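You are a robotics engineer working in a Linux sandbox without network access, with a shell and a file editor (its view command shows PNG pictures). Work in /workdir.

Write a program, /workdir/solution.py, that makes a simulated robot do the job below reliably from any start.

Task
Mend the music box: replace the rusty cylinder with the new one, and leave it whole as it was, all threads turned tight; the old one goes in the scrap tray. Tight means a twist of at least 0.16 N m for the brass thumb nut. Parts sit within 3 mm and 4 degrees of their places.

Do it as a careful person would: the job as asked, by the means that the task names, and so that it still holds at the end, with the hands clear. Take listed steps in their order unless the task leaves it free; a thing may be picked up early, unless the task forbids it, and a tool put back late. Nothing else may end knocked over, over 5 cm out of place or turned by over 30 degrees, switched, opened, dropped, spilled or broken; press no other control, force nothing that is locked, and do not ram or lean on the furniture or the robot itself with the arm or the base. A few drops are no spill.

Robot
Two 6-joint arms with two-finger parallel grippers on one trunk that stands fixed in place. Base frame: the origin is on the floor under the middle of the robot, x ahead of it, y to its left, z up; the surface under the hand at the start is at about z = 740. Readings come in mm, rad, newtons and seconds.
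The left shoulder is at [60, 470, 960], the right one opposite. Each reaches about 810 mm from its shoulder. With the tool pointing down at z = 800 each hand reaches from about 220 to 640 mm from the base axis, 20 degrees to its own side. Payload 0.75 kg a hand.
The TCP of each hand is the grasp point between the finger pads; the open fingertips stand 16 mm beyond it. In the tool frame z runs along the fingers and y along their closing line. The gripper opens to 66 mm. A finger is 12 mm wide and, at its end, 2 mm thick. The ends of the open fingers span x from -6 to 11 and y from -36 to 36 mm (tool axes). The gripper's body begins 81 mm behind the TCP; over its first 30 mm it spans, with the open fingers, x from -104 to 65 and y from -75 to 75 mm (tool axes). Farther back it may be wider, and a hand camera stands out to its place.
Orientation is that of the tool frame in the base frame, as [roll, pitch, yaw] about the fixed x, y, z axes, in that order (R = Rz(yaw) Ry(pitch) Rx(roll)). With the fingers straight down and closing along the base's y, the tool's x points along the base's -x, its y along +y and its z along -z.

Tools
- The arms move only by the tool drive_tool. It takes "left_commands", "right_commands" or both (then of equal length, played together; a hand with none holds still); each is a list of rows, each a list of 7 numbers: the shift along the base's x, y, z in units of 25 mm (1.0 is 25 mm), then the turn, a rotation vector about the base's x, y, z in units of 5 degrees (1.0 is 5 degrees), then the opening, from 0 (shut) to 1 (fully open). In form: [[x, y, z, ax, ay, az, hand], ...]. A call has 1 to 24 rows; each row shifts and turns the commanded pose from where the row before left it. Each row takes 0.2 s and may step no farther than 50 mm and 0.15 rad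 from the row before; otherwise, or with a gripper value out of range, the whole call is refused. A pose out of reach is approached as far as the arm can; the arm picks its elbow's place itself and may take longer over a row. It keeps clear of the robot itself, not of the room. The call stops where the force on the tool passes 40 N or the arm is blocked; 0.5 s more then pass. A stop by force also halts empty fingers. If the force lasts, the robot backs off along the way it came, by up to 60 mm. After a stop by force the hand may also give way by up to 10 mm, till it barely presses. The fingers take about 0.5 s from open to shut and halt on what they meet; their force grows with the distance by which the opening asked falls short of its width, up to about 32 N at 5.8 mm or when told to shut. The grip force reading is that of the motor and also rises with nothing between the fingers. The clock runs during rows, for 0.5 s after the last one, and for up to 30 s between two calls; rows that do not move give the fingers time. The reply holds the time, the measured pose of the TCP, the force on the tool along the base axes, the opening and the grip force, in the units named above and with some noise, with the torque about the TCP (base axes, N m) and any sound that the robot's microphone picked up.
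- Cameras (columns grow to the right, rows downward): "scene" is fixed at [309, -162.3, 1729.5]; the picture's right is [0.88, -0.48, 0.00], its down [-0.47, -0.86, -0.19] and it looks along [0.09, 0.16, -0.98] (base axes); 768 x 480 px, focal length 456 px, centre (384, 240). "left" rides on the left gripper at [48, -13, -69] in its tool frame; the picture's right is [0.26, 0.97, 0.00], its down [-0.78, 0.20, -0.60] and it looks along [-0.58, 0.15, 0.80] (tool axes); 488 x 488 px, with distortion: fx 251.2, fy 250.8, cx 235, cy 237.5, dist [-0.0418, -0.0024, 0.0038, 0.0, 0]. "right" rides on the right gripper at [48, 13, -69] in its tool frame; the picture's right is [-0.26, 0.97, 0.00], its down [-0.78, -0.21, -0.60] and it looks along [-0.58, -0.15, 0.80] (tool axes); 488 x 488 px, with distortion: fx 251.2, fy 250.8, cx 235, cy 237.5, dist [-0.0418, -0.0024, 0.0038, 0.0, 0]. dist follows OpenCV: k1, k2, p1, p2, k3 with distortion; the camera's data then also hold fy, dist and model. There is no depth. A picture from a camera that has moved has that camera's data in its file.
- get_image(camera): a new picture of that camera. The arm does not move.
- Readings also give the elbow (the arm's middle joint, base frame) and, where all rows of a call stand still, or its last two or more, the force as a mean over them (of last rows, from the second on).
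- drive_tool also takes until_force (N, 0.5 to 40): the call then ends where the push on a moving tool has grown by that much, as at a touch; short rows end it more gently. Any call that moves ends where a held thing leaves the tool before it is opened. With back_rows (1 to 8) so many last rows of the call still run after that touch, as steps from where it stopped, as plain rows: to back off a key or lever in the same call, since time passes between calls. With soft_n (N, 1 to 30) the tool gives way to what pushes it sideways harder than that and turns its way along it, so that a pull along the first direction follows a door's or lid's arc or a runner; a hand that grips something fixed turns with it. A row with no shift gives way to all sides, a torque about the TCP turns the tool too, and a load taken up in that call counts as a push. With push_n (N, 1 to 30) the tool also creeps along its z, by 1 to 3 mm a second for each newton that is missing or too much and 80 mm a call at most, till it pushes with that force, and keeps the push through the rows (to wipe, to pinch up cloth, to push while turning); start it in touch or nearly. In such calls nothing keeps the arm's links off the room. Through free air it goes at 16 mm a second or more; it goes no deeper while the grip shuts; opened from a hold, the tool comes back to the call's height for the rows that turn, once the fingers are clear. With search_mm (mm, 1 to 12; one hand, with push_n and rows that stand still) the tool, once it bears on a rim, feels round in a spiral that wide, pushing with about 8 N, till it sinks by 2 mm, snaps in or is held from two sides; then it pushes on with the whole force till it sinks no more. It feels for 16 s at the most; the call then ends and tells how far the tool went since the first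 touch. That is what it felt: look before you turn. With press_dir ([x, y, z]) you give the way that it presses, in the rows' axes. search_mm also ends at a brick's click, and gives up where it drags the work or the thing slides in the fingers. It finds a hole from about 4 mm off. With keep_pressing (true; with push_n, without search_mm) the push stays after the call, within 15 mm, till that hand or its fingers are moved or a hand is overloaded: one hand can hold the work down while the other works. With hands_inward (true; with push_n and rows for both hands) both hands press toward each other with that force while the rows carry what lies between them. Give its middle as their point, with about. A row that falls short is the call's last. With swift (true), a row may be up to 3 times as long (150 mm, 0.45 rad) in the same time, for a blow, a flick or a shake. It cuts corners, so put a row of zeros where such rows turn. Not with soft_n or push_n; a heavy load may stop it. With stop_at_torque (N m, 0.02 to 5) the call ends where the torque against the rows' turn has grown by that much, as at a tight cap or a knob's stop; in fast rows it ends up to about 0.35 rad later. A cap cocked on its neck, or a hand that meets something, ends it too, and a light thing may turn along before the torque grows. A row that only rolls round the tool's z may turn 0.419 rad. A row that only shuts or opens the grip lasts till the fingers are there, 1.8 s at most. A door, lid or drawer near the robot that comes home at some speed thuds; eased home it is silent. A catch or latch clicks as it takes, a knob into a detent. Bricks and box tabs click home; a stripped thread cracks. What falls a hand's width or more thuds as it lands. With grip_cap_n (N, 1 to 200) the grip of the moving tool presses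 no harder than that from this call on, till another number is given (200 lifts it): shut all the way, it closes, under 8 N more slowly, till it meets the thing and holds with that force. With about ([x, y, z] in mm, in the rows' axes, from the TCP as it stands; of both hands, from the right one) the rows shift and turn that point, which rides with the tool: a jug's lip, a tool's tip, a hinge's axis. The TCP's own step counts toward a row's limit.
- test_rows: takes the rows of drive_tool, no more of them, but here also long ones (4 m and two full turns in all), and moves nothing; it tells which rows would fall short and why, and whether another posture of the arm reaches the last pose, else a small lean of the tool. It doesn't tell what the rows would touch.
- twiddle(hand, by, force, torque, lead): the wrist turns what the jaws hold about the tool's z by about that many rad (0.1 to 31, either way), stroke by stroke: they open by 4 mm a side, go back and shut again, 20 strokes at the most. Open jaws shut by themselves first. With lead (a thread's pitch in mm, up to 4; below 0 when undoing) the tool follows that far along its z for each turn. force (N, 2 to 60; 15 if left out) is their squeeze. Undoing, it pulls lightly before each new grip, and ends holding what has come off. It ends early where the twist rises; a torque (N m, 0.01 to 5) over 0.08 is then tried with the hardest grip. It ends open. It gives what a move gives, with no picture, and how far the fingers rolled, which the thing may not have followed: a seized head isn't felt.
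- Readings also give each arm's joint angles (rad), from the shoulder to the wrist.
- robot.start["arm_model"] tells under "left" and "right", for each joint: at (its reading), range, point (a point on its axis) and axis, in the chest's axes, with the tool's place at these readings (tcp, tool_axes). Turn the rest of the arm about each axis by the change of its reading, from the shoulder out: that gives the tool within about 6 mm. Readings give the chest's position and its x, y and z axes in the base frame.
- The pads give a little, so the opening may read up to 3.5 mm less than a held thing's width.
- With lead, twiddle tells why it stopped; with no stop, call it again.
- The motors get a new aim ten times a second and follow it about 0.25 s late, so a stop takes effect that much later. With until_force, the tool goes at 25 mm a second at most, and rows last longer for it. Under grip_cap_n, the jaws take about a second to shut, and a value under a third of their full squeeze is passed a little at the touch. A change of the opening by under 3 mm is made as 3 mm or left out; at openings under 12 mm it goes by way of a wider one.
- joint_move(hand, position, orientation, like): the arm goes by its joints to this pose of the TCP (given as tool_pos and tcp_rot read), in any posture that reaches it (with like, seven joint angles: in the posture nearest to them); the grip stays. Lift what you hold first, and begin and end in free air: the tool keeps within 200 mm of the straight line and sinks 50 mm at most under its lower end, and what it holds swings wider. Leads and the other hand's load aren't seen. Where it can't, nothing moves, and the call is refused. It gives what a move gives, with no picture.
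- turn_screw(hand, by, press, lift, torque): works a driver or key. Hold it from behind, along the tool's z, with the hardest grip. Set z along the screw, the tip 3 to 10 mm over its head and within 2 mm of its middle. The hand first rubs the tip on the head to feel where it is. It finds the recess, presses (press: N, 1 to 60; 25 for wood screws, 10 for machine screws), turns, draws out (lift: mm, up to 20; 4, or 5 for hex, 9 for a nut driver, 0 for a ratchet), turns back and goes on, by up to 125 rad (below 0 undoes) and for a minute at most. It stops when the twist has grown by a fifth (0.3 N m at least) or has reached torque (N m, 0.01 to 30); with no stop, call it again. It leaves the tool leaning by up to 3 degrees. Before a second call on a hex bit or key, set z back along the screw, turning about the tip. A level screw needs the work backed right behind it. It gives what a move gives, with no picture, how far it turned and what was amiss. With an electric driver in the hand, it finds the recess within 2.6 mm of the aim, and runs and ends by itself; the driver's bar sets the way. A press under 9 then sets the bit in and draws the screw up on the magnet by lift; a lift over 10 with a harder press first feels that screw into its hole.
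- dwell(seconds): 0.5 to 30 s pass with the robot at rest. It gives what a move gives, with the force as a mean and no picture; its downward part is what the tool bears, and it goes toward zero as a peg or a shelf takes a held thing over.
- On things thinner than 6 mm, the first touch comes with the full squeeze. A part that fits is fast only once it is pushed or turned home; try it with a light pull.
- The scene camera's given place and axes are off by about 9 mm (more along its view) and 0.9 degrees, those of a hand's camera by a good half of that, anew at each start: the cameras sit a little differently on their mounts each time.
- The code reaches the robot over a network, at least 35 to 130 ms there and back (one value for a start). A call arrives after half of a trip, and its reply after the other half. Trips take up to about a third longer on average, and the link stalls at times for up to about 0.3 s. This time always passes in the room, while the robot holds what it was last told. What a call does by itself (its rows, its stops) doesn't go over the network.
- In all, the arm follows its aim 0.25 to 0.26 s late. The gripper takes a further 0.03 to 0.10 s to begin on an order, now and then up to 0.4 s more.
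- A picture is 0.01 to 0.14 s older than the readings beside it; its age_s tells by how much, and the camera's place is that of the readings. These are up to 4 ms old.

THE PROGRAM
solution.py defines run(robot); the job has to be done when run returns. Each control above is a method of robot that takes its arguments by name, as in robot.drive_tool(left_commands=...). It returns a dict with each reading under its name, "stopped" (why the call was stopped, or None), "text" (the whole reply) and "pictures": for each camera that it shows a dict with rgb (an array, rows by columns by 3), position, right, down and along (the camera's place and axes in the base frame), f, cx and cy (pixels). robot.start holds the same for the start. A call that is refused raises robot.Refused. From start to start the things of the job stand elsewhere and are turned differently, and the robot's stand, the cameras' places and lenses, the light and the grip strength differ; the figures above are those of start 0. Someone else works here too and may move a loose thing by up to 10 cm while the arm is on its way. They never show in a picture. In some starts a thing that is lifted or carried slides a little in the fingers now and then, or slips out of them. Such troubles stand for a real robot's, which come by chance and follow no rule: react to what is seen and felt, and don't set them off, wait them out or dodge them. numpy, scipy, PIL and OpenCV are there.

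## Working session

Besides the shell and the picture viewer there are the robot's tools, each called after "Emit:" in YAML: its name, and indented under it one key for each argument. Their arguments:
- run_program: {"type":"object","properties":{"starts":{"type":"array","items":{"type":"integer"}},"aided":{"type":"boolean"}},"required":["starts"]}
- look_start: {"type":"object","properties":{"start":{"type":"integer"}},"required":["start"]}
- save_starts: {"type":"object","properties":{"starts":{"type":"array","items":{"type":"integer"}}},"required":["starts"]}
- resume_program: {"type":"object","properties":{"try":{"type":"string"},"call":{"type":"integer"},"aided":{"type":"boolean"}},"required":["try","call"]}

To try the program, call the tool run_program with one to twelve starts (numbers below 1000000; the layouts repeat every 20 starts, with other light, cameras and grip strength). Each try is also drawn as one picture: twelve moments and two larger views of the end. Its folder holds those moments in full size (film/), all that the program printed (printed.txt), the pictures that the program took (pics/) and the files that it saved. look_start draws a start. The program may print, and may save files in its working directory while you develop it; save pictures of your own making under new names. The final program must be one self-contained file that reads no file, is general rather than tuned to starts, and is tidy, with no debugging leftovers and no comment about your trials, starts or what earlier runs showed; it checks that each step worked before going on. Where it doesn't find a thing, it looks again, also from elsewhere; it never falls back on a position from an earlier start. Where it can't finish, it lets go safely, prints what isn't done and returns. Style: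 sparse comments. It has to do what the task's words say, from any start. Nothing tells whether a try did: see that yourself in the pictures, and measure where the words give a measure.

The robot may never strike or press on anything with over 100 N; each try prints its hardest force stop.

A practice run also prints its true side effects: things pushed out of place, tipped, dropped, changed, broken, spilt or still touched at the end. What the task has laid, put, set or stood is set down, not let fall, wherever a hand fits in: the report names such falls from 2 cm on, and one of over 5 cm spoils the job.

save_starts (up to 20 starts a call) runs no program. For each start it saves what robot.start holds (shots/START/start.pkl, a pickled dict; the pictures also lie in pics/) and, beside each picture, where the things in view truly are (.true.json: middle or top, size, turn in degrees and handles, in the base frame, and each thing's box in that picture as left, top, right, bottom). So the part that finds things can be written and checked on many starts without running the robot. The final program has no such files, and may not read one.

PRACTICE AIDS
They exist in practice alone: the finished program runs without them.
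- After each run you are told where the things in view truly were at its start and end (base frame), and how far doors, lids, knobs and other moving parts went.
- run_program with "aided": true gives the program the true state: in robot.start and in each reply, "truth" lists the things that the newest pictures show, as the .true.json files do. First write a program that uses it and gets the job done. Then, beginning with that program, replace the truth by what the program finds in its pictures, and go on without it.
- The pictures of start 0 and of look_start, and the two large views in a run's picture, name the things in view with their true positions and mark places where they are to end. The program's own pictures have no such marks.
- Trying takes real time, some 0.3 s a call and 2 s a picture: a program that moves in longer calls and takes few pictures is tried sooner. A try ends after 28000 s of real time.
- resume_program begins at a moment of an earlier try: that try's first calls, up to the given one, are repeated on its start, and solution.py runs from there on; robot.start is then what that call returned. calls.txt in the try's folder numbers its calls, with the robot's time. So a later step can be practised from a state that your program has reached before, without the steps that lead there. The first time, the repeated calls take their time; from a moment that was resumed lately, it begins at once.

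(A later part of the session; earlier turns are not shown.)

```bash
cd /workdir && cat src/c_sight.py src/d_parts.py
```

```text
class Shape:
    """A part in its own axes: convex solids that hide things, and the edges it is known by."""

    def __init__(self):
        self.solids, self.points, self.tangents, self.flanks = [], [], [], []
        self.skin = np.zeros((0, 3))

    def solid(self, corners):
        hull = ConvexHull(corners)
        self.solids.append(np.unique(hull.equations.round(6), axis=0))
        pairs = {tuple(sorted(pair)) for face in hull.simplices for pair in itertools.combinations(face, 2)}
        skin = np.vstack([self.skin] + [np.linspace(a, b, int(np.linalg.norm(b - a) / 5) + 2)
                                        for a, b in hull.points[np.array(sorted(pairs))]])
        self.skin = skin[np.unique(np.round(skin / 2.5), axis=0, return_index=True)[1]]
        return self

    def box(self, xs, ys, zs):
        return self.solid(list(itertools.product(xs, ys, zs)))

    def line(self, a, b, gap=2.0):
        a, b = np.array(a, float), np.array(b, float)
        n = max(int(np.linalg.norm(b - a) / gap), 2)
        self.points += list(a + (b - a) * ((np.arange(n) + 0.5) / n)[:, None])
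        self.tangents += [unit(b - a)] * n
        return self

    def frame(self, xs, ys, z, cut=0.5, gap=2.0):
        for x in xs:
            self.line((x, ys[0] + cut, z), (x, ys[1] - cut, z), gap)
        for y in ys:
            self.line((xs[0] + cut, y, z), (xs[1] - cut, y, z), gap)
        return self

    def block(self, xs, ys, zs, gap=2.0, foot=False):
        self.box(xs, ys, zs).frame(xs, ys, zs[1], gap=gap)
        for x, y in itertools.product(xs, ys):
            self.line((x, y, zs[0] + 0.5), (x, y, zs[1] - 0.5), gap)
        return self.frame(xs, ys, zs[0], gap=gap) if foot else self

    def ring(self, centre, radius, axis=2, gap=1.5):
        out = spokes(axis, max(int(2 * np.pi * radius / gap), 12))
        self.points += list(centre + radius * out)
        self.tangents += list(np.cross(np.eye(3)[axis], out))
        return self

    def drum(self, a, b, radius, ends=(0, 1), gap=1.5):
        a, b = np.array(a, float), np.array(b, float)
        axis = np.abs(b - a).argmax()
        self.solid(np.vstack([a + radius * spokes(axis, 16), b + radius * spokes(axis, 16)]))
        self.flanks.append((a, b, radius, gap))
        for end in ends:
            self.ring((a, b)[end], radius, axis, gap)
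        return self

    def edges(self, eye):
        """Edge points and their directions, as seen from eye."""
        flanks = Shape()
        for a, b, radius, gap in self.flanks:
            axis = unit(b - a)
            out = eye - a - axis * ((eye - a) @ axis)
            k = radius / max(np.linalg.norm(out), 1e-6)
            for side in (1, -1) if k < 0.9 else ():
                d = radius * (k * unit(out) + side * np.sqrt(1 - k * k) * np.cross(axis, unit(out)))
                flanks.line(a + d, b + d, gap)
        return np.array(self.points + flanks.points), np.array(self.tangents + flanks.tangents)

    def hides(self, points, eye, margin=-0.25):
        hidden = np.zeros(len(points), bool)
        for faces in self.solids:
            start = points @ faces[:, :3].T + faces[:, 3] - margin
            rate = (eye - points) @ faces[:, :3].T
            t = -start / np.where(np.abs(rate) < 1e-9, 1e-9, rate)
            hidden |= np.where(rate <= -1e-9, t, 0).max(1) < np.minimum(np.where(rate > -1e-9, t, 1).min(1), 1)
        return hidden

    def distance(self, points):
        """At most the distance from each point to the shape; below zero inside it."""
        starts = np.cumsum([0] + [len(faces) for faces in self.solids[:-1]])
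        faces = np.vstack(self.solids)
        return np.maximum.reduceat(points @ faces[:, :3].T + faces[:, 3], starts, axis=1).min(1)


def clearance(movers, things, enough=40.0):
    """The least gap between two lists of (shape, pose), up to enough."""
    least = enough
    for pair in itertools.product(movers, things):
        for (a, at), (b, where) in (pair, pair[::-1]):
            points = (where.inv() * at)(a.skin)
            points = points[np.all((points > b.skin.min(0) - enough) & (points < b.skin.max(0) + enough), axis=1)]
            if len(points):
                least = min(least, b.distance(points).min())
    return least


def spokes(axis, n):
    a = 2 * np.pi * np.arange(n) / n
    return np.roll(np.c_[np.zeros(n), np.cos(a), np.sin(a)], axis, 1)


@functools.lru_cache(None)
def hand_shape(opening, whole=True):
    shape = Shape()
    for corners in finger_corners(opening):
        shape.solid(corners)
    if whole:
        shape.box((-104, 65), (-75, 75), (-81, -180)).box((25, 75), (-38, 38), (-52, -81))
    return shape


class Sighting:
    """The visible edges of a part in one view, with the picture's contrast across each."""

    def __init__(self, view, shape, pose, others, reach):
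        eye = view.pose.p
        points, tangents = shape.edges(pose.inv()(eye))
        world = pose(points)
        uv = view.project(world)
        keep = view.contains(uv, 4) & (unit(world - eye) @ view.pose.R[:, 2] > 0.45)
        keep[keep] = ~shape.hides(points[keep], pose.inv()(eye))
        fingers = (hand_shape(round(view.opening), False), view.tool, 0.3)
        for other, where, margin in [(s, p, -0.25) for s, p in others] + [fingers]:
            keep[keep] = ~other.hides(where.inv()(world[keep]), where.inv()(eye), margin)
        self.view, self.points, self.uv = view, points[keep], uv[keep]
        along = view.project(pose(self.points + 0.1 * tangents[keep])) - self.uv
        self.normals = unit(along[:, ::-1] * [-1, 1])
        self.steps = np.arange(-reach, reach + 0.01, 0.5)
        self.contrast = np.zeros((len(self.points), len(self.steps)))
        if len(self.points):
            across = self.uv[:, None] + np.arange(-reach - 1.5, reach + 1.51, 0.5)[:, None] * self.normals[:, None]
            profile = sum(view.sample(across + k * unit(along)[:, None]) for k in (-1.5, 0, 1.5)) / 3
            step = (profile[:, 6:] + profile[:, 5:-1] + profile[:, 4:-2]
                    - profile[:, :-6] - profile[:, 1:-5] - profile[:, 2:-4]) / 3
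            across = across[:, 3:-3]
            self.contrast = np.linalg.norm(step, axis=2) / view.sample(across, view.light) * view.contains(across, 1)

    def offsets(self, pose):
        return ((self.view.project(pose(self.points)) - self.uv) * self.normals).sum(1)

    def slopes(self, pose):
        at = self.offsets(pose)
        return np.stack([(self.offsets(pose.moved(d * 1e-3)) - at) * 1e3 for d in np.eye(6)], 1)

    def peaks(self):
        c = self.contrast
        left, mid, right = c[:, :-2], c[:, 1:-1], c[:, 2:]
        is_peak = (mid > left) & (mid >= right) & (mid > 0.06)
        where = self.steps[1:-1] + 0.25 * (left - right) / np.minimum(left - 2 * mid + right, -1e-6)
        return where, is_peak * mid / (mid + 0.15)


class Fit:
    """A part's pose as matched to its edges in some views, with how well it matches."""

    def __init__(self, views, shape, guess, spread, others=(), frame=None):
        """spread: how far the guess may be off along and about the axes of frame (by default its own)."""
        frame, spread = frame or guess, np.array(spread, float)
        basis = np.kron(np.eye(2), frame.R)
        basis[:3, 3:] = np.cross(frame.R.T, guess.p - frame.p).T
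        basis = (basis * spread)[:, spread > 0]
        self.pose, self.share, self.count = guess, 0.0, 0
        x = self.search(views, shape, others, basis)
        for widths in ((2.0, 1.5, 1.2), (1.0, 0.8, 0.8)):
            self.pose = guess.moved(basis @ x)
            seen = [Sighting(view, shape, self.pose, others, 4) for view in views]
            where, strength = [np.vstack(a) for a in zip(*[s.peaks() for s in seen])]
            J, x0 = np.vstack([s.slopes(self.pose) for s in seen]) @ basis, x.copy()
            for width in np.repeat(widths, 3):
                e = where - (J @ (x - x0))[:, None]
                w = strength * np.exp(-0.5 * (e / width) ** 2)
                w /= w.sum(1, keepdims=True) + 0.25
                info = J.T @ (J * w.sum(1)[:, None]) + np.eye(len(x))
                x = x + np.linalg.solve(info, J.T @ (w * e).sum(1) - x)
        self.pose = guess.moved(basis @ x)
        self.hits = (strength * np.exp(-0.5 * (e / 0.8) ** 2)).max(1, initial=0)
        self.count, self.share = len(e), self.hits.sum() / max(len(e), 10)
        self.guess, self.basis, self.spread, self.x, self.info = guess, basis, spread, x, info

    def temper(self, drift):
        """Weighs the match against a guess that is good to drift, unless the part has plainly moved."""
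        prior = np.diag((np.array(drift)[self.spread > 0] / self.spread[self.spread > 0]) ** 2)
        surprise = np.linalg.solve(prior + 25 * np.linalg.inv(self.info), self.x)
        self.chi = self.x @ surprise
        if self.x @ surprise < 12:
            self.pose = self.guess.moved(self.basis @ prior @ surprise)
        return self

    def search(self, views, shape, others, basis):
        """Tries poses all over the spread, closing in on the best."""
        seen = [Sighting(view, shape, self.pose, others, 1) for view in views]
        J = np.vstack([s.slopes(self.pose) for s in seen]) @ basis
        n = basis.shape[1]
        if len(J) < 10:
            return np.zeros(n)
        reach = int(np.clip(1.5 * np.linalg.norm(J, axis=1).max(), 4, 60))
        contrast = np.vstack([Sighting(view, shape, self.pose, others, reach).contrast for view in views])
        every = max(len(J) // 250, 1)
        contrast, J = (contrast / (contrast + 0.2))[::every].astype(np.float32), J[::every]
        rng, rows = np.random.default_rng(0), np.arange(len(J))
        xs = np.vstack([np.zeros(n), rng.uniform(-1.2, 1.2, (1500, n))])
        for size in (0.25, 0.12, 0.06, 0.03, 0):
            blurred = cv2.GaussianBlur(contrast, (0, 0), max(size * reach / 2, 1.0), sigmaY=0.01)
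            index = np.clip(np.round(2 * (xs @ J.T + reach)).astype(int), 0, 4 * reach)
            score = blurred[rows, index].mean(1) - 0.01 * (xs ** 2).sum(1)
            best = xs[np.argsort(-score)[:20]]
            xs = np.vstack([best, (best + size * rng.normal(size=(30, 20, n)) * 0.7).reshape(-1, n)])
        return best[0]


def edge_map(views, xs, ys, z):
    """Seen from above at one level: how strong an edge is for each of eight directions."""
    X, Y = np.meshgrid(xs, ys, indexing='ij')
    points = np.dstack([X, Y, np.full_like(X, z)])
    total, weight = np.zeros((8,) + X.shape, np.float32), np.zeros(X.shape, np.float32)
    for view in views:
        uv = view.project(points)
        rays = unit(points - view.pose.p)
        seen = view.sees(uv) & (rays @ view.pose.R[:, 2] > 0.45) & (rays[..., 2] < -0.4)
        image, light = view.sample(uv), view.sample(uv, view.light)
        bare = cv2.erode(is_blue(image).astype(np.uint8), np.ones((3, 3), np.uint8)) > 0
        gx, gy = cv2.Sobel(image, -1, 0, 1) / 4, cv2.Sobel(image, -1, 1, 0) / 4
        r = np.array([np.linalg.norm(gx * np.cos(a) + gy * np.sin(a), axis=2) for a in np.arange(8) * np.pi / 8])
        r = np.maximum(r - 1.5 * np.roll(r, 4, 0), 0) / light * ~bare
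        total += np.array([cv2.dilate(m, np.ones((2, 2), np.uint8)) for m in r / (r + 0.12)]) * seen
        weight += seen
    return np.array([cv2.GaussianBlur(m, (0, 0), 0.8) for m in (total + 0.002) / (weight + 0.01)])


def scan(views, shape, rest, low, high, period, count=6):
    """Likely poses, between two corners on the mat, of a part that lies like rest but for its yaw."""
    cell = 2.0
    eye = rest.inv()(rest.p + 1e4 * UP)
    points, tangents = shape.edges(eye)
    up = rest.R.T @ UP
    keep = (np.abs(tangents @ up) < 0.5) & ~shape.hides(points, eye) & (shape.distance(points + 3 * up) > 0.3)
    every = max(keep.sum() // 90, 1)
    points, tangents = points[keep][::every] @ rest.R.T, tangents[keep][::every] @ rest.R.T
    pad = int(np.linalg.norm(points[:, :2], axis=1).max() / cell) + 2
    xs, ys = [np.arange(a - pad * cell, b + pad * cell, cell) for a, b in zip(low, high)]
    levels = np.round(points[:, 2] / 4)
    maps = {k: edge_map(views, xs, ys, rest.p[2] + points[levels == k, 2].mean()) for k in set(levels)}
    nx, ny = len(xs) - 2 * pad, len(ys) - 2 * pad
    yaws = np.linspace(0, period, max(int(period * pad / 2.5), 1), endpoint=False)
    scores = np.zeros((len(yaws), nx, ny), np.float32)
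    for score, yaw in zip(scores, yaws):
        index = pad + np.round(points @ rot(yaw * UP).T / cell).astype(int)
        bins = np.round((np.arctan2(tangents[:, 1], tangents[:, 0]) + yaw) * 8 / np.pi + 4).astype(int) % 8
        for (i, j, _), k, direction in zip(index, levels, bins):
            score += maps[k][direction, i:i + nx, j:j + ny]
    poses = []
    for _ in range(count):
        k, i, j = np.unravel_index(scores.argmax(), scores.shape)
        poses.append(Pose((xs[i + pad], ys[j + pad], rest.p[2]), rot(yaws[k] * UP) @ rest.R))
        near = np.abs(wrap(yaws - yaws[k], period)) < 0.3
        scores[near, max(i - 5, 0):i + 6, max(j - 5, 0):j + 6] = 0
    return poses
def case_shape():
    s = Shape().block((-118.5, 118.5), (-59.6, 59.6), (0, 37.5), 5).block((-112, 112), (-51.8, 51.8), (39, 45.2), 4)
    s.block((-33, 43), (-44, -2), (67.3, 69.3), 3).block((-33, 43), (-44, -24), (45, 67.3), 3)
    s.drum((-66, -28, 45), (-66, -28, 62), 16, gap=2.5).box((118, 143), (-20, 20), (2, 38))
    for k in (-1, 0, 1):
        s.ring(np.array([5.1 + 27 * k, -34, 69.8]), 3.4)
    for k in (-1, 1):
        s.block(sorted((47 * k, 93.7 * k)), (0.3, 23.7), (45, 72), 3, foot=True)
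        s.drum((82 * k, 12, 72), (82 * k, 12, 84), 3, (), 1.0)
    return s


def cover_shape():
    s = Shape().block((-119.1, 119.1), (-59.1, 59.1), (0, 70), 4, foot=True)
    s.solids.clear()
    for k in (-1, 1):
        s.box(sorted((113 * k, 119.1 * k)), (-59.1, 59.1), (0, 70))
        s.box((-119.1, 119.1), sorted((53 * k, 59.1 * k)), (0, 70))
        s.box(sorted((104 * k, 119.1 * k)), (-59.1, 59.1), (65, 70))
        s.box((-119.1, 119.1), sorted((44 * k, 59.1 * k)), (65, 70))
        s.frame(sorted((16 * k, 104 * k)), (-44, 44), 70, cut=7, gap=3)
    return s.box((-16, 16), (-59.1, 59.1), (65, 70)).drum((0, 0, 84), (0, 0, 91.5), 10, (1,), 1.0)


def bridge_shape():
    s = Shape().block((-53, 53), (-5.7, 5.7), (15.3, 23.5), foot=True)
    for k in (-1, 1):
        s.block(sorted((47.1 * k, 93.9 * k)), (-11.8, 11.8), (0.2, 4.6), foot=True)
        s.block(sorted((47.5 * k, 53 * k)), (-5.7, 5.7), (4.6, 23.5))
        s.ring(np.array([82 * k, 0, 4.8]), 3.5, gap=1.0)
    return s


def nut_shape():
    s = Shape().drum((0, 0, 16), (0, 0, 26), 13.1, (0,), 1.0).drum((0, 0, 0), (0, 0, 16), 7.3, (0,))
    s.solid(np.vstack([12.3 * spokes(2, 16) + 26.9 * UP, 20 * UP]))
    return s.ring(26.9 * UP, 12.3, gap=1.0).ring(26.9 * UP, 3.15, gap=0.6)


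def cylinder_shape():
    s = Shape().drum((-33.2, 0, 0), (43.2, 0, 0), 12.9).drum((-45, 0, 0), (-39.8, 0, 0), 15.7)
    return s.drum((-58.5, 0, 0), (58.5, 0, 0), 3)


def tray_shape():
    s = Shape().box((-90, 90), (-50, 50), (0, 4)).frame((-94.5, 94.5), (-53.9, 53.9), 25, cut=14, gap=4)
    for out in spokes(2, 24):
        s.points.append(np.sign(out) * (80.5, 39.9, 0) + 14 * out + 25 * UP)
        s.tangents.append(np.cross(UP, out))
    for k in (-1, 1):
        s.box(sorted((92 * k, 94 * k)), (-54, 54), (0, 25)).box((-94, 94), sorted((52 * k, 54 * k)), (0, 25))
    return s


def fittings_shape():
    """The cradles and pegs that are fixed on the board."""
    s = Shape()
    for x, y in itertools.product((-80, -20), (-177, -283)):
        s.box((x - 11.5, x + 11.5), (y - 5, y + 5), (MAT_Z, MAT_Z + 25))
    for y in (-45, 45):
        s.box((-94, -86), (y - 4, y + 4), (MAT_Z, MAT_Z + 9))
    return s


CASE, COVER, BRIDGE, NUT, CYLINDER = case_shape(), cover_shape(), bridge_shape(), nut_shape(), cylinder_shape()
TRAY, FITTINGS = tray_shape(), fittings_shape()
TRUNK = Shape().box((60, 185), (-640, 640), (740, 812))
BACKDROP = Shape().solid([(x, y, z) for x, z in ((190, 740), (325, 1040), (345, 740)) for y in (-270, 270)])
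COVER_SEAT, BRIDGE_SEAT, CYLINDER_SEAT = Pose((0, 0, 39)), Pose((0, 12, 72)), Pose((0, 12, 68.3))
NUT_SEATS = [Pose((-82, 12, 77)), Pose((82, 12, 77))]
LYING = Pose((0, 0, 14.0), rot([0, 0.023, 0]))
```

```bash
cd /workdir && cat src/e_bench.py
```

```text
class Slipped(Exception):
    """A held part has left the fingers."""


class Part:
    """A loose thing. It lies by itself or rides with a carrier: a hand or another part."""

    def __init__(self, name, shape, period, width=0.0, opening=FULL_OPEN, rest=Pose(), loose=(1, 0, 1, 0, 1, 0)):
        """period: the yaw after which it looks the same; loose: how it can shift and turn between the pads."""
        self.name, self.shape, self.period, self.rest = name, shape, period, rest
        self.width, self.opening, self.loose = width, opening, np.array(loose)
        self.lever = np.abs(shape.skin[:, 0]).max()
        self.carrier = self.local = None

    @property
    def pose(self):
        return self.carrier.pose * self.local if self.carrier else self.local

    def set(self, pose, carrier=None):
        self.carrier, self.local = carrier, carrier.pose.inv() * pose if carrier else pose

    def spread(self, size, play=0.0):
        """Freedom to shift by size on its support, and by play off it."""
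        return np.r_[size, size, play, np.array([play * (self.shape is not CYLINDER), play, size * bool(self.period)]) / self.lever]

    def apart(self, a, b):
        return np.linalg.norm(a(self.shape.skin) - b(self.shape.skin), axis=1).max()


def backed(pose, distance):
    return pose * Pose((0, 0, -distance))


class Bench:
    """What is known of the things on the board, and how the hands get about among them."""

    def __init__(self, robot):
        self.cell = Cell(robot)
        self.case = Part('case', CASE, 2 * np.pi)
        self.cover = Part('cover', COVER, np.pi, 20.0, 46, loose=(1, 0, 1, 1, 1, 1))
        self.bridge = Part('bridge', BRIDGE, np.pi, 11.4, 30)
        self.nuts = [Part('thumb nut', NUT, 0, 24.8, 36) for _ in NUT_SEATS]
        self.old, self.new = [Part(f'{age} cylinder', CYLINDER, 2 * np.pi, 25.4, 38, LYING) for age in ('rusty', 'new')]
        self.tray = Part('scrap tray', TRAY, np.pi)
        self.parts = [self.case, self.cover, self.bridge, *self.nuts, self.old, self.new, self.tray]
        self.overviews, self.busy = [], None

    def things(self, *without):
        fixed = [(FITTINGS, Pose()), (BACKDROP, Pose()), (TRUNK, self.cell.base)]
        return fixed + [(p.shape, p.pose) for p in self.parts if p.local and p not in without]

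    def group(self, part):
        """The part with all that moves along with it."""
        root = self.case if part.carrier is self.case else part
        return [p for p in self.parts if root in (p, p.carrier)]

    def held(self, arm):
        return next((p for p in self.parts if p.carrier is arm), None)

    def fit(self, part, views, guess, spread, frame=None):
        shift = guess * part.pose.inv() if part.local else Pose()
        along = self.group(part) if part in (self.case, self.cover) else []
        things = [(p.shape, shift * p.pose if p in along else p.pose) for p in self.parts if p.local and p is not part]
        things.append((FITTINGS, Pose()))
        return Fit(views, part.shape, guess, spread, things, frame)

    def search(self, part, views, centre, radius):
        """The best match for a part that lies on the board within radius of centre."""
        on_case = part is self.cover and (part.carrier is self.case or not part.local)
        rest = part.rest.raised(ground(centre) + on_case * COVER_SEAT.p[2])
        guesses = scan(views, part.shape, rest, centre[:2] - radius, centre[:2] + radius, part.period or 0.1)
        guesses = [guess.raised(ground(guess.p) - ground(centre)) for guess in guesses]
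        if part.period > np.pi:
            guesses += [guess * flat(0, 0, 0, np.pi) for guess in guesses[:2]]
        if part is self.new:
            guesses += [flat(x, -230, MAT_Z + 21, yaw) for x in (-80, -20) for yaw in (-np.pi / 2, np.pi / 2)]
        others = self.things(*self.group(part))[3:]
        fits = [self.fit(part, views, guess, part.spread(5)) for guess in guesses]
        fits = [f for f in fits if clearance([(part.shape, f.pose)], others) > -6]
        return max(fits, key=lambda f: f.share * min(f.count / 100, 1), default=None)

    def accept(self, part, fit, least=0.36):
        if fit is None or fit.share < least or fit.count < 40:
            return False
        pose = fit.pose
        if part.local and part.period == np.pi and abs(wrap(pose.yaw - part.pose.yaw)) > np.pi / 2:
            pose = pose * flat(0, 0, 0, np.pi)
        if part.carrier is self.case:
            under = pose * part.local.inv()
            self.case.set(flat(*under.p[:2], self.case.pose.p[2], under.yaw))
        part.set(pose, part.carrier)
        return True

    def look_at(self, arm, point, distance, turn=0.0):
        """Takes a picture in which the point lies clear of the fingers."""
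        heading = arm.bearing(point) + turn
        for lean in (-0.1, 0.1, 0.3, 0.5, 0.7):
            tool = hand_down((0, 0, 0), heading, lean)
            tool.p = point - distance * unit(tool.R @ (-0.33, 0, 1)) - tool(arm.mount().p)
            tool.p[2] = max(tool.p[2], 900)
            if arm.stretch(tool) < 570 and arm.joints_for(tool) is not None:
                arm.grip = 0.0 if self.held(arm) else 1.0
                self.travel(arm, tool)
                return [arm.look()]
        return []

    def find(self, arm, part, centre, radius, views=()):
        """Searches the given pictures for a part, then looks for it from one place after another."""
        views = list(views)
        if views and self.accept(part, self.search(part, views, centre, radius), 0.42):
            return
        for dx, dy, turn in ((0, 0, 0), (30, -70, 0.4), (30, 70, -0.4), (-80, 0, 0), (0, -170, 0), (0, 170, 0)):
            views = views[-2:] + self.look_at(arm, centre + (dx, dy, 0), 280, turn)
            if views and self.accept(part, self.search(part, views, centre, radius + np.hypot(dx, dy)), 0.4):
                return
        raise Failed(f'the {part.name} is not to be found')

    def track(self, arm, part, size=4.0, view=None):
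        """Looks at a resting part, or at the case it sits in. Tells how far it is from where it was thought to be."""
        part = part if part is self.cover else part.carrier or part
        view, before = view or arm.look(), part.pose
        fit = self.fit(part, [view], before, part.spread(size)).temper(part.spread(0.4))
        if fit.share < 0.4:
            wide = self.fit(part, [view], before, part.spread(14))
            fit = wide if wide.share > fit.share + 0.06 else fit
        if fit.share < 0.33:
            far = self.search(part, [view], before.p, 120)
            fit = far if far and far.count > 60 and far.share > fit.share + 0.06 else fit
        if not self.accept(part, fit, 0.3):
            self.find(arm, part, before.p, 130)
            return np.inf
        return part.apart(part.pose, before)

    def feel(self, arm):
        part = self.held(arm)
        if part and arm.opening < part.width - 5:
            part.set(part.pose)
            raise Slipped(part)

    def inspect(self, arm, view):
        """Finds how the held part sits in the fingers."""
        self.feel(arm)
        part = self.held(arm)
        fit = self.fit(part, [view], part.pose, part.loose * (2, 0, 3, 0.02, 0.05, 0.05), view.tool)
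        fit.temper((0.6, 0, 0.6, 0.005, 0.008, 0.008))
        if fit.share < 0.45:
            wide = self.fit(part, [view], part.pose, part.loose * (8, 0, 8, 0.05, 0.3, 0.15), view.tool)
            fit = wide if wide.share > fit.share + 0.05 else fit
        if fit.share > 0.25:
            part.set(fit.pose, arm)

    def route(self, arm, stops, q, movers):
        """The least gap on straight ways from joints q through these poses."""
        things, least = self.things(self.held(arm)), 40.0
        for stop in stops:
            a, goal = arm.true_chain(q)[0], arm.joints_for(stop)
            n = int(max(np.linalg.norm(stop.p - a.p) / 15, np.abs(goal - q).max() / 0.12)) + 2
            for t in np.linspace(0, 1, n):
                tool = Pose(a.p + t * (stop.p - a.p), arm.true_chain(q + t * (goal - q))[0].R)
                least = min(least, clearance([(shape, tool * at) for shape, at in movers], things, 20))
            q = goal
        return least

    def travel(self, arm, goal):
        """Goes to a pose by the lowest way that keeps the hand and its load clear of everything."""
        if arm.joints_for(goal) is None:
            raise Failed(f'the {arm.name} hand cannot reach its work')
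        if self.busy not in (None, arm):
            self.retire(self.busy)
        part, start, self.busy = self.held(arm), arm.pose, arm
        movers = [(hand_shape(round(max(arm.opening, arm.grip * FULL_OPEN))), Pose())]
        movers += [(part.shape, part.local)] if part else []
        stops = [goal]
        if self.route(arm, stops, arm.q, movers) < 12:
            for level in np.arange(max(start.p[2], goal.p[2]), 1050, 12):
                stops = [self.above(arm, start, level), self.above(arm, goal, level), goal]
                if self.route(arm, stops[1:2], arm.joints_for(stops[0]), movers) > 14:
                    break
        for stop in stops:
            if np.abs(stop.minus(arm.pose) / [3, 3, 3, 0.02, 0.02, 0.02]).max() > 1:
                stopped = arm.move(stop, step=20.0 if part else 30.0)
                self.feel(arm)
                if stopped:
                    raise Failed(f'the {arm.name} hand was stopped on its way: {stopped}')

    def above(self, arm, pose, level):
        """The pose lifted to a level, and drawn in as far as the arm's reach asks."""
        pose = pose.raised(level - pose.p[2])
        for _ in range(40):
            if arm.stretch(pose) < 594 and arm.joints_for(pose) is not None:
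                return pose
            pose = pose.moved(np.r_[unit(arm.foot - pose.p[:2]) * (4 if arm.stretch(pose) > 400 else -4), 0])
        raise Failed(f'the {arm.name} hand finds no way')

    def retire(self, arm):
        arm.grip = 1.0
        self.travel(arm, self.cell.base * hand_down((300, 330 if arm is self.cell.left else -330, 1000), 0))

    def effort(self, arm, part, tool, opening, rise=50):
        """What speaks against a hand pose at a part: a stretched arm, or other things close to the hand."""
        q = arm.joints_for(tool)
        if q is None or arm.stretch(tool.raised(rise)) > 597:
            return np.inf
        gap = clearance([(hand_shape(round(opening)), tool)], self.things(part))
        return (max(arm.stretch(tool) - 540, 0) / 25) ** 2 + max(6 - gap, 0) ** 2 / 6 + max(abs(q[5]) - 2.7, 0) * 10

    def choose(self, arm, part, grips, then=()):
        """The best of the grips (cost, tool pose in the part's axes), here and at the poses to come."""
        costs = [cost + sum(self.effort(arm, part, pose * grip, part.opening) for pose in (part.pose, *then))
                 for cost, grip in grips]
        if min(costs) > 100:
            raise Failed(f'the {arm.name} hand cannot get at the {part.name}')
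        return grips[int(np.argmin(costs))][1]

    def reach_for(self, arm, part, grips, then=()):
        """Puts the open fingers round a part, looking again on the way."""
        for _ in range(6):
            grip = self.choose(arm, part, grips, then)
            arm.grip = 1.0
            self.travel(arm, self.within_reach(arm, part.pose * grip, 60))
            if self.track(arm, part) > 10:
                continue
            arm.grip = part.opening / FULL_OPEN
            arm.move(backed(part.pose * grip, 26), step=12.0)
            if self.track(arm, part, 2.0) > 5:
                continue
            if self.approach(arm, part.pose * grip, 13.0):
                return grip
            arm.move(backed(part.pose * grip, 30))
        raise Failed(f'the {arm.name} hand does not get round the {part.name}')

    def within_reach(self, arm, tool, distance):
        return self.above(arm, backed(tool, distance), backed(tool, distance).p[2])

    def close(self, arm, part):
        arm.set_grip(0)
        if abs(arm.opening - part.width) > 3:
            arm.rest()
        return abs(arm.opening - part.width) < 3

    def let_go(self, arm, part, pose=None, carrier=None):
        part.set(pose or part.pose, carrier)
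        arm.set_grip(part.opening)
        arm.move(self.within_reach(arm, arm.pose, 35), step=12.0)

    def pick(self, arm, part, grips, then=(), rise=25):
        for _ in range(4):
            grip = self.reach_for(arm, part, grips, then)
            if self.close(arm, part):
                off = (arm.pose.inv() * part.pose * grip).minus(Pose())
                part.set(arm.pose * Pose().moved(off * part.loose) * grip.inv(), arm)
                self.inspect(arm, arm.look())
                return self.lift(arm, rise)
            self.let_go(arm, part, carrier=part.carrier)
        raise Failed(f'the fingers do not close on the {part.name}')

    def lift(self, arm, rise):
        start = arm.pose
        for height, step in ((min(rise, 16), 3.0), (rise, 12.0)):
            if start.p[2] + height > arm.pose.p[2] + 4:
                stopped = arm.move(start.raised(height), step=step)
                self.feel(arm)
                if stopped:
                    raise Failed(f'the {self.held(arm).name} does not come free: {stopped}')

    def creep(self, arm, goal, way=-UP, push=3.5, steered=1.0, beyond=4.0):
        """Goes on to a pose in short steps, till something holds the hand back by push. Tells how far is left."""
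        friction, force, left = [0.0], 0.0, (goal.p - arm.pose.p) @ way
        for _ in range(60):
            if force > push or left < -beyond:
                break
            e = goal.minus(arm.pose) - np.r_[left * way, 0, 0, 0]
            step = 0.6 * e * (np.abs(e) > [0.3, 0.3, 0.3, 0.009, 0.009, 0.003]) * (left > steered and force < 2.5)
            stopped = arm.nudge(step + np.r_[np.clip(left / 3, 1.2, 2.5) * way, 0, 0, 0])
            self.feel(arm)
            left, before = (goal.p - arm.pose.p) @ way, left
            if stopped:
                return left
            force = -arm.force @ way - max(np.median(friction[-5:]), 0)
            if before - left > 0.8 and force < push + 3:
                friction.append(-arm.force @ way)
                force = 0.0
        if force > 2:
            arm.nudge(np.r_[(1 - force) / 2.2 * way, 0, 0, 0])
        return left

    def approach(self, arm, goal, distance=9.0):
        """Brings the open fingers the last way to a pose; tells whether nothing was in their way."""
        return (arm.move(backed(goal, distance), step=4.0) is None
                and self.creep(arm, goal, goal.R[:, 2], 6.0, 0.0, -0.9) < 1.5)

    def bare(self, points):
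        """Whether the first pictures show plain table at these points."""
        seen = plain = 0
        for view in self.overviews:
            uv = view.project(points)
            colour, shown = view.sample(uv), view.sees(uv)
            seen += shown.sum()
            plain += (shown & (colour[:, 0] > 1.15 * colour[:, 2]) & (colour[:, 1] > colour[:, 2])).sum()
        return seen > len(points) / 2 and plain > 0.93 * seen

    def free_spot(self, part, near, turns, holds, keep_free=()):
        """A roomy place near a point where the part can lie, and where each (arm, grips) can get at it."""
        things, skin = self.things(part) + list(keep_free), part.shape.skin
        taken = np.vstack([pose(shape.skin) for shape, pose in things])
        taken = cKDTree(taken[taken[:, 2] < MAT_Z + part.rest(skin)[:, 2].max() + 12, :2])
        outline = skin[::len(skin) // 40]
        ranked = []
        for x, y, turn in itertools.product(range(-170, 171, 12), range(-400, 600, 12), turns):
            if all(230 < np.hypot(*(arm.foot - (x, y))) < 570 for arm, _ in holds):
                spot = flat(x, y, ground((x, y)), part.pose.yaw + turn) * part.rest
                out = off_mat(spot(outline))
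                if out.max() < -10 or (part is self.cover and out.min() > 12):
                    room = min(taken.query(spot(outline)[:, :2], distance_upper_bound=40)[0].min(),
                               np.abs(out).min() + 18)
                    cost = np.hypot(*(near[:2] - (x, y))) + 30 * abs(turn) + 0.3 * max(40 - room, 0) ** 2
                    ranked += [(cost, spot)] if room > 8 else []
        best = (np.inf, None)
        for cost, spot in sorted(ranked, key=lambda item: item[0]):
            if cost < best[0] and clearance([(part.shape, spot)], things) > 6 and (
                    off_mat(spot.p) < 0 or self.bare(spot(outline * (1.1, 1.1, 0)))):
                for arm, grips in holds:
                    cost += 40 * min(self.effort(arm, part, spot * grip, part.opening + 14) for grip in grips)
                best = min(best, (cost, spot), key=lambda item: item[0])
        if best[1] is None:
            raise Failed(f'there is no room to put the {part.name} down')
        return best[1]

    def put(self, arm, part, spot):
        """Sets the held part down and lets go."""
        self.travel(arm, spot.raised(25) * part.local.inv())
        self.inspect(arm, arm.look())
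        arm.move(spot.raised(9) * part.local.inv(), step=4.0)
        self.creep(arm, spot * part.local.inv())
        self.let_go(arm, part, spot.moved(part.pose.minus(spot) * (1, 1, 0, 0, 0, 1)))
        arm.grip = 1.0
        arm.move(self.within_reach(arm, arm.pose, 25))
        self.track(arm, part)

    def seat(self, arm, part, seat, entry, clear, rest=0.0):
        """Lowers the held part onto its seat in the case. It enters at height entry and comes to rest at height rest."""
        def goal(height, trial=(0, 0, 0)):
            return (self.case.pose * flat(*trial[:2], 0) * seat * flat(0, 0, 0, trial[2] / part.lever)).raised(height) * part.local.inv()

        def check(size):
            view = arm.look()
            self.inspect(arm, view)
            return self.track(arm, self.case, size, view) < 6

        for trial in np.array([(0, 0, 0), (0, 0, 0), (0, 1, 0), (0, -1, 0), (1, 0, 0), (-1, 0, 0), (0, 0, 1), (0, 0, -1)]) * 1.1:
            if np.linalg.norm((goal(0).p - arm.pose.p)[:2]) > 8:
                self.travel(arm, goal(clear))
                if not check(4.0):
                    continue
            arm.move(goal(entry + 13, trial), step=5.0)
            if check(2.0):
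                left = self.creep(arm, goal(rest, trial), push=7.0, steered=entry - rest + 0.6)
                if left < 0.75 + (entry - rest) / 6:
                    return
                self.lift(arm, entry + 22 - rest - left)
        raise Failed(f'the {part.name} does not go into its place')

    def install(self, arm, part, seat, entry, clear):
        """Seats the held part and lets go. Tells whether it is then seen to lie in its place."""
        self.seat(arm, part, seat, entry, clear)
        self.let_go(arm, part, self.case.pose * seat, self.case)
        arm.grip = 1.0
        arm.move(self.within_reach(arm, arm.pose, 25))
        view = arm.look()
        self.accept(self.case, self.fit(self.case, [view], self.case.pose, self.case.spread(2)).temper(self.case.spread(0.4)))
        fit = self.fit(part, [view], part.pose, part.spread(3, 4)).temper(part.spread(0.5, 0.3))
        print('! installed', part.name, 'off %.1f share %.2f chi %.0f' % (part.apart(fit.pose, part.pose), fit.share, fit.chi))
        if fit.share > 0.3 and part.apart(fit.pose, part.pose) < 3.0:
            return True
        part.set(fit.pose, self.case)
        return False
```

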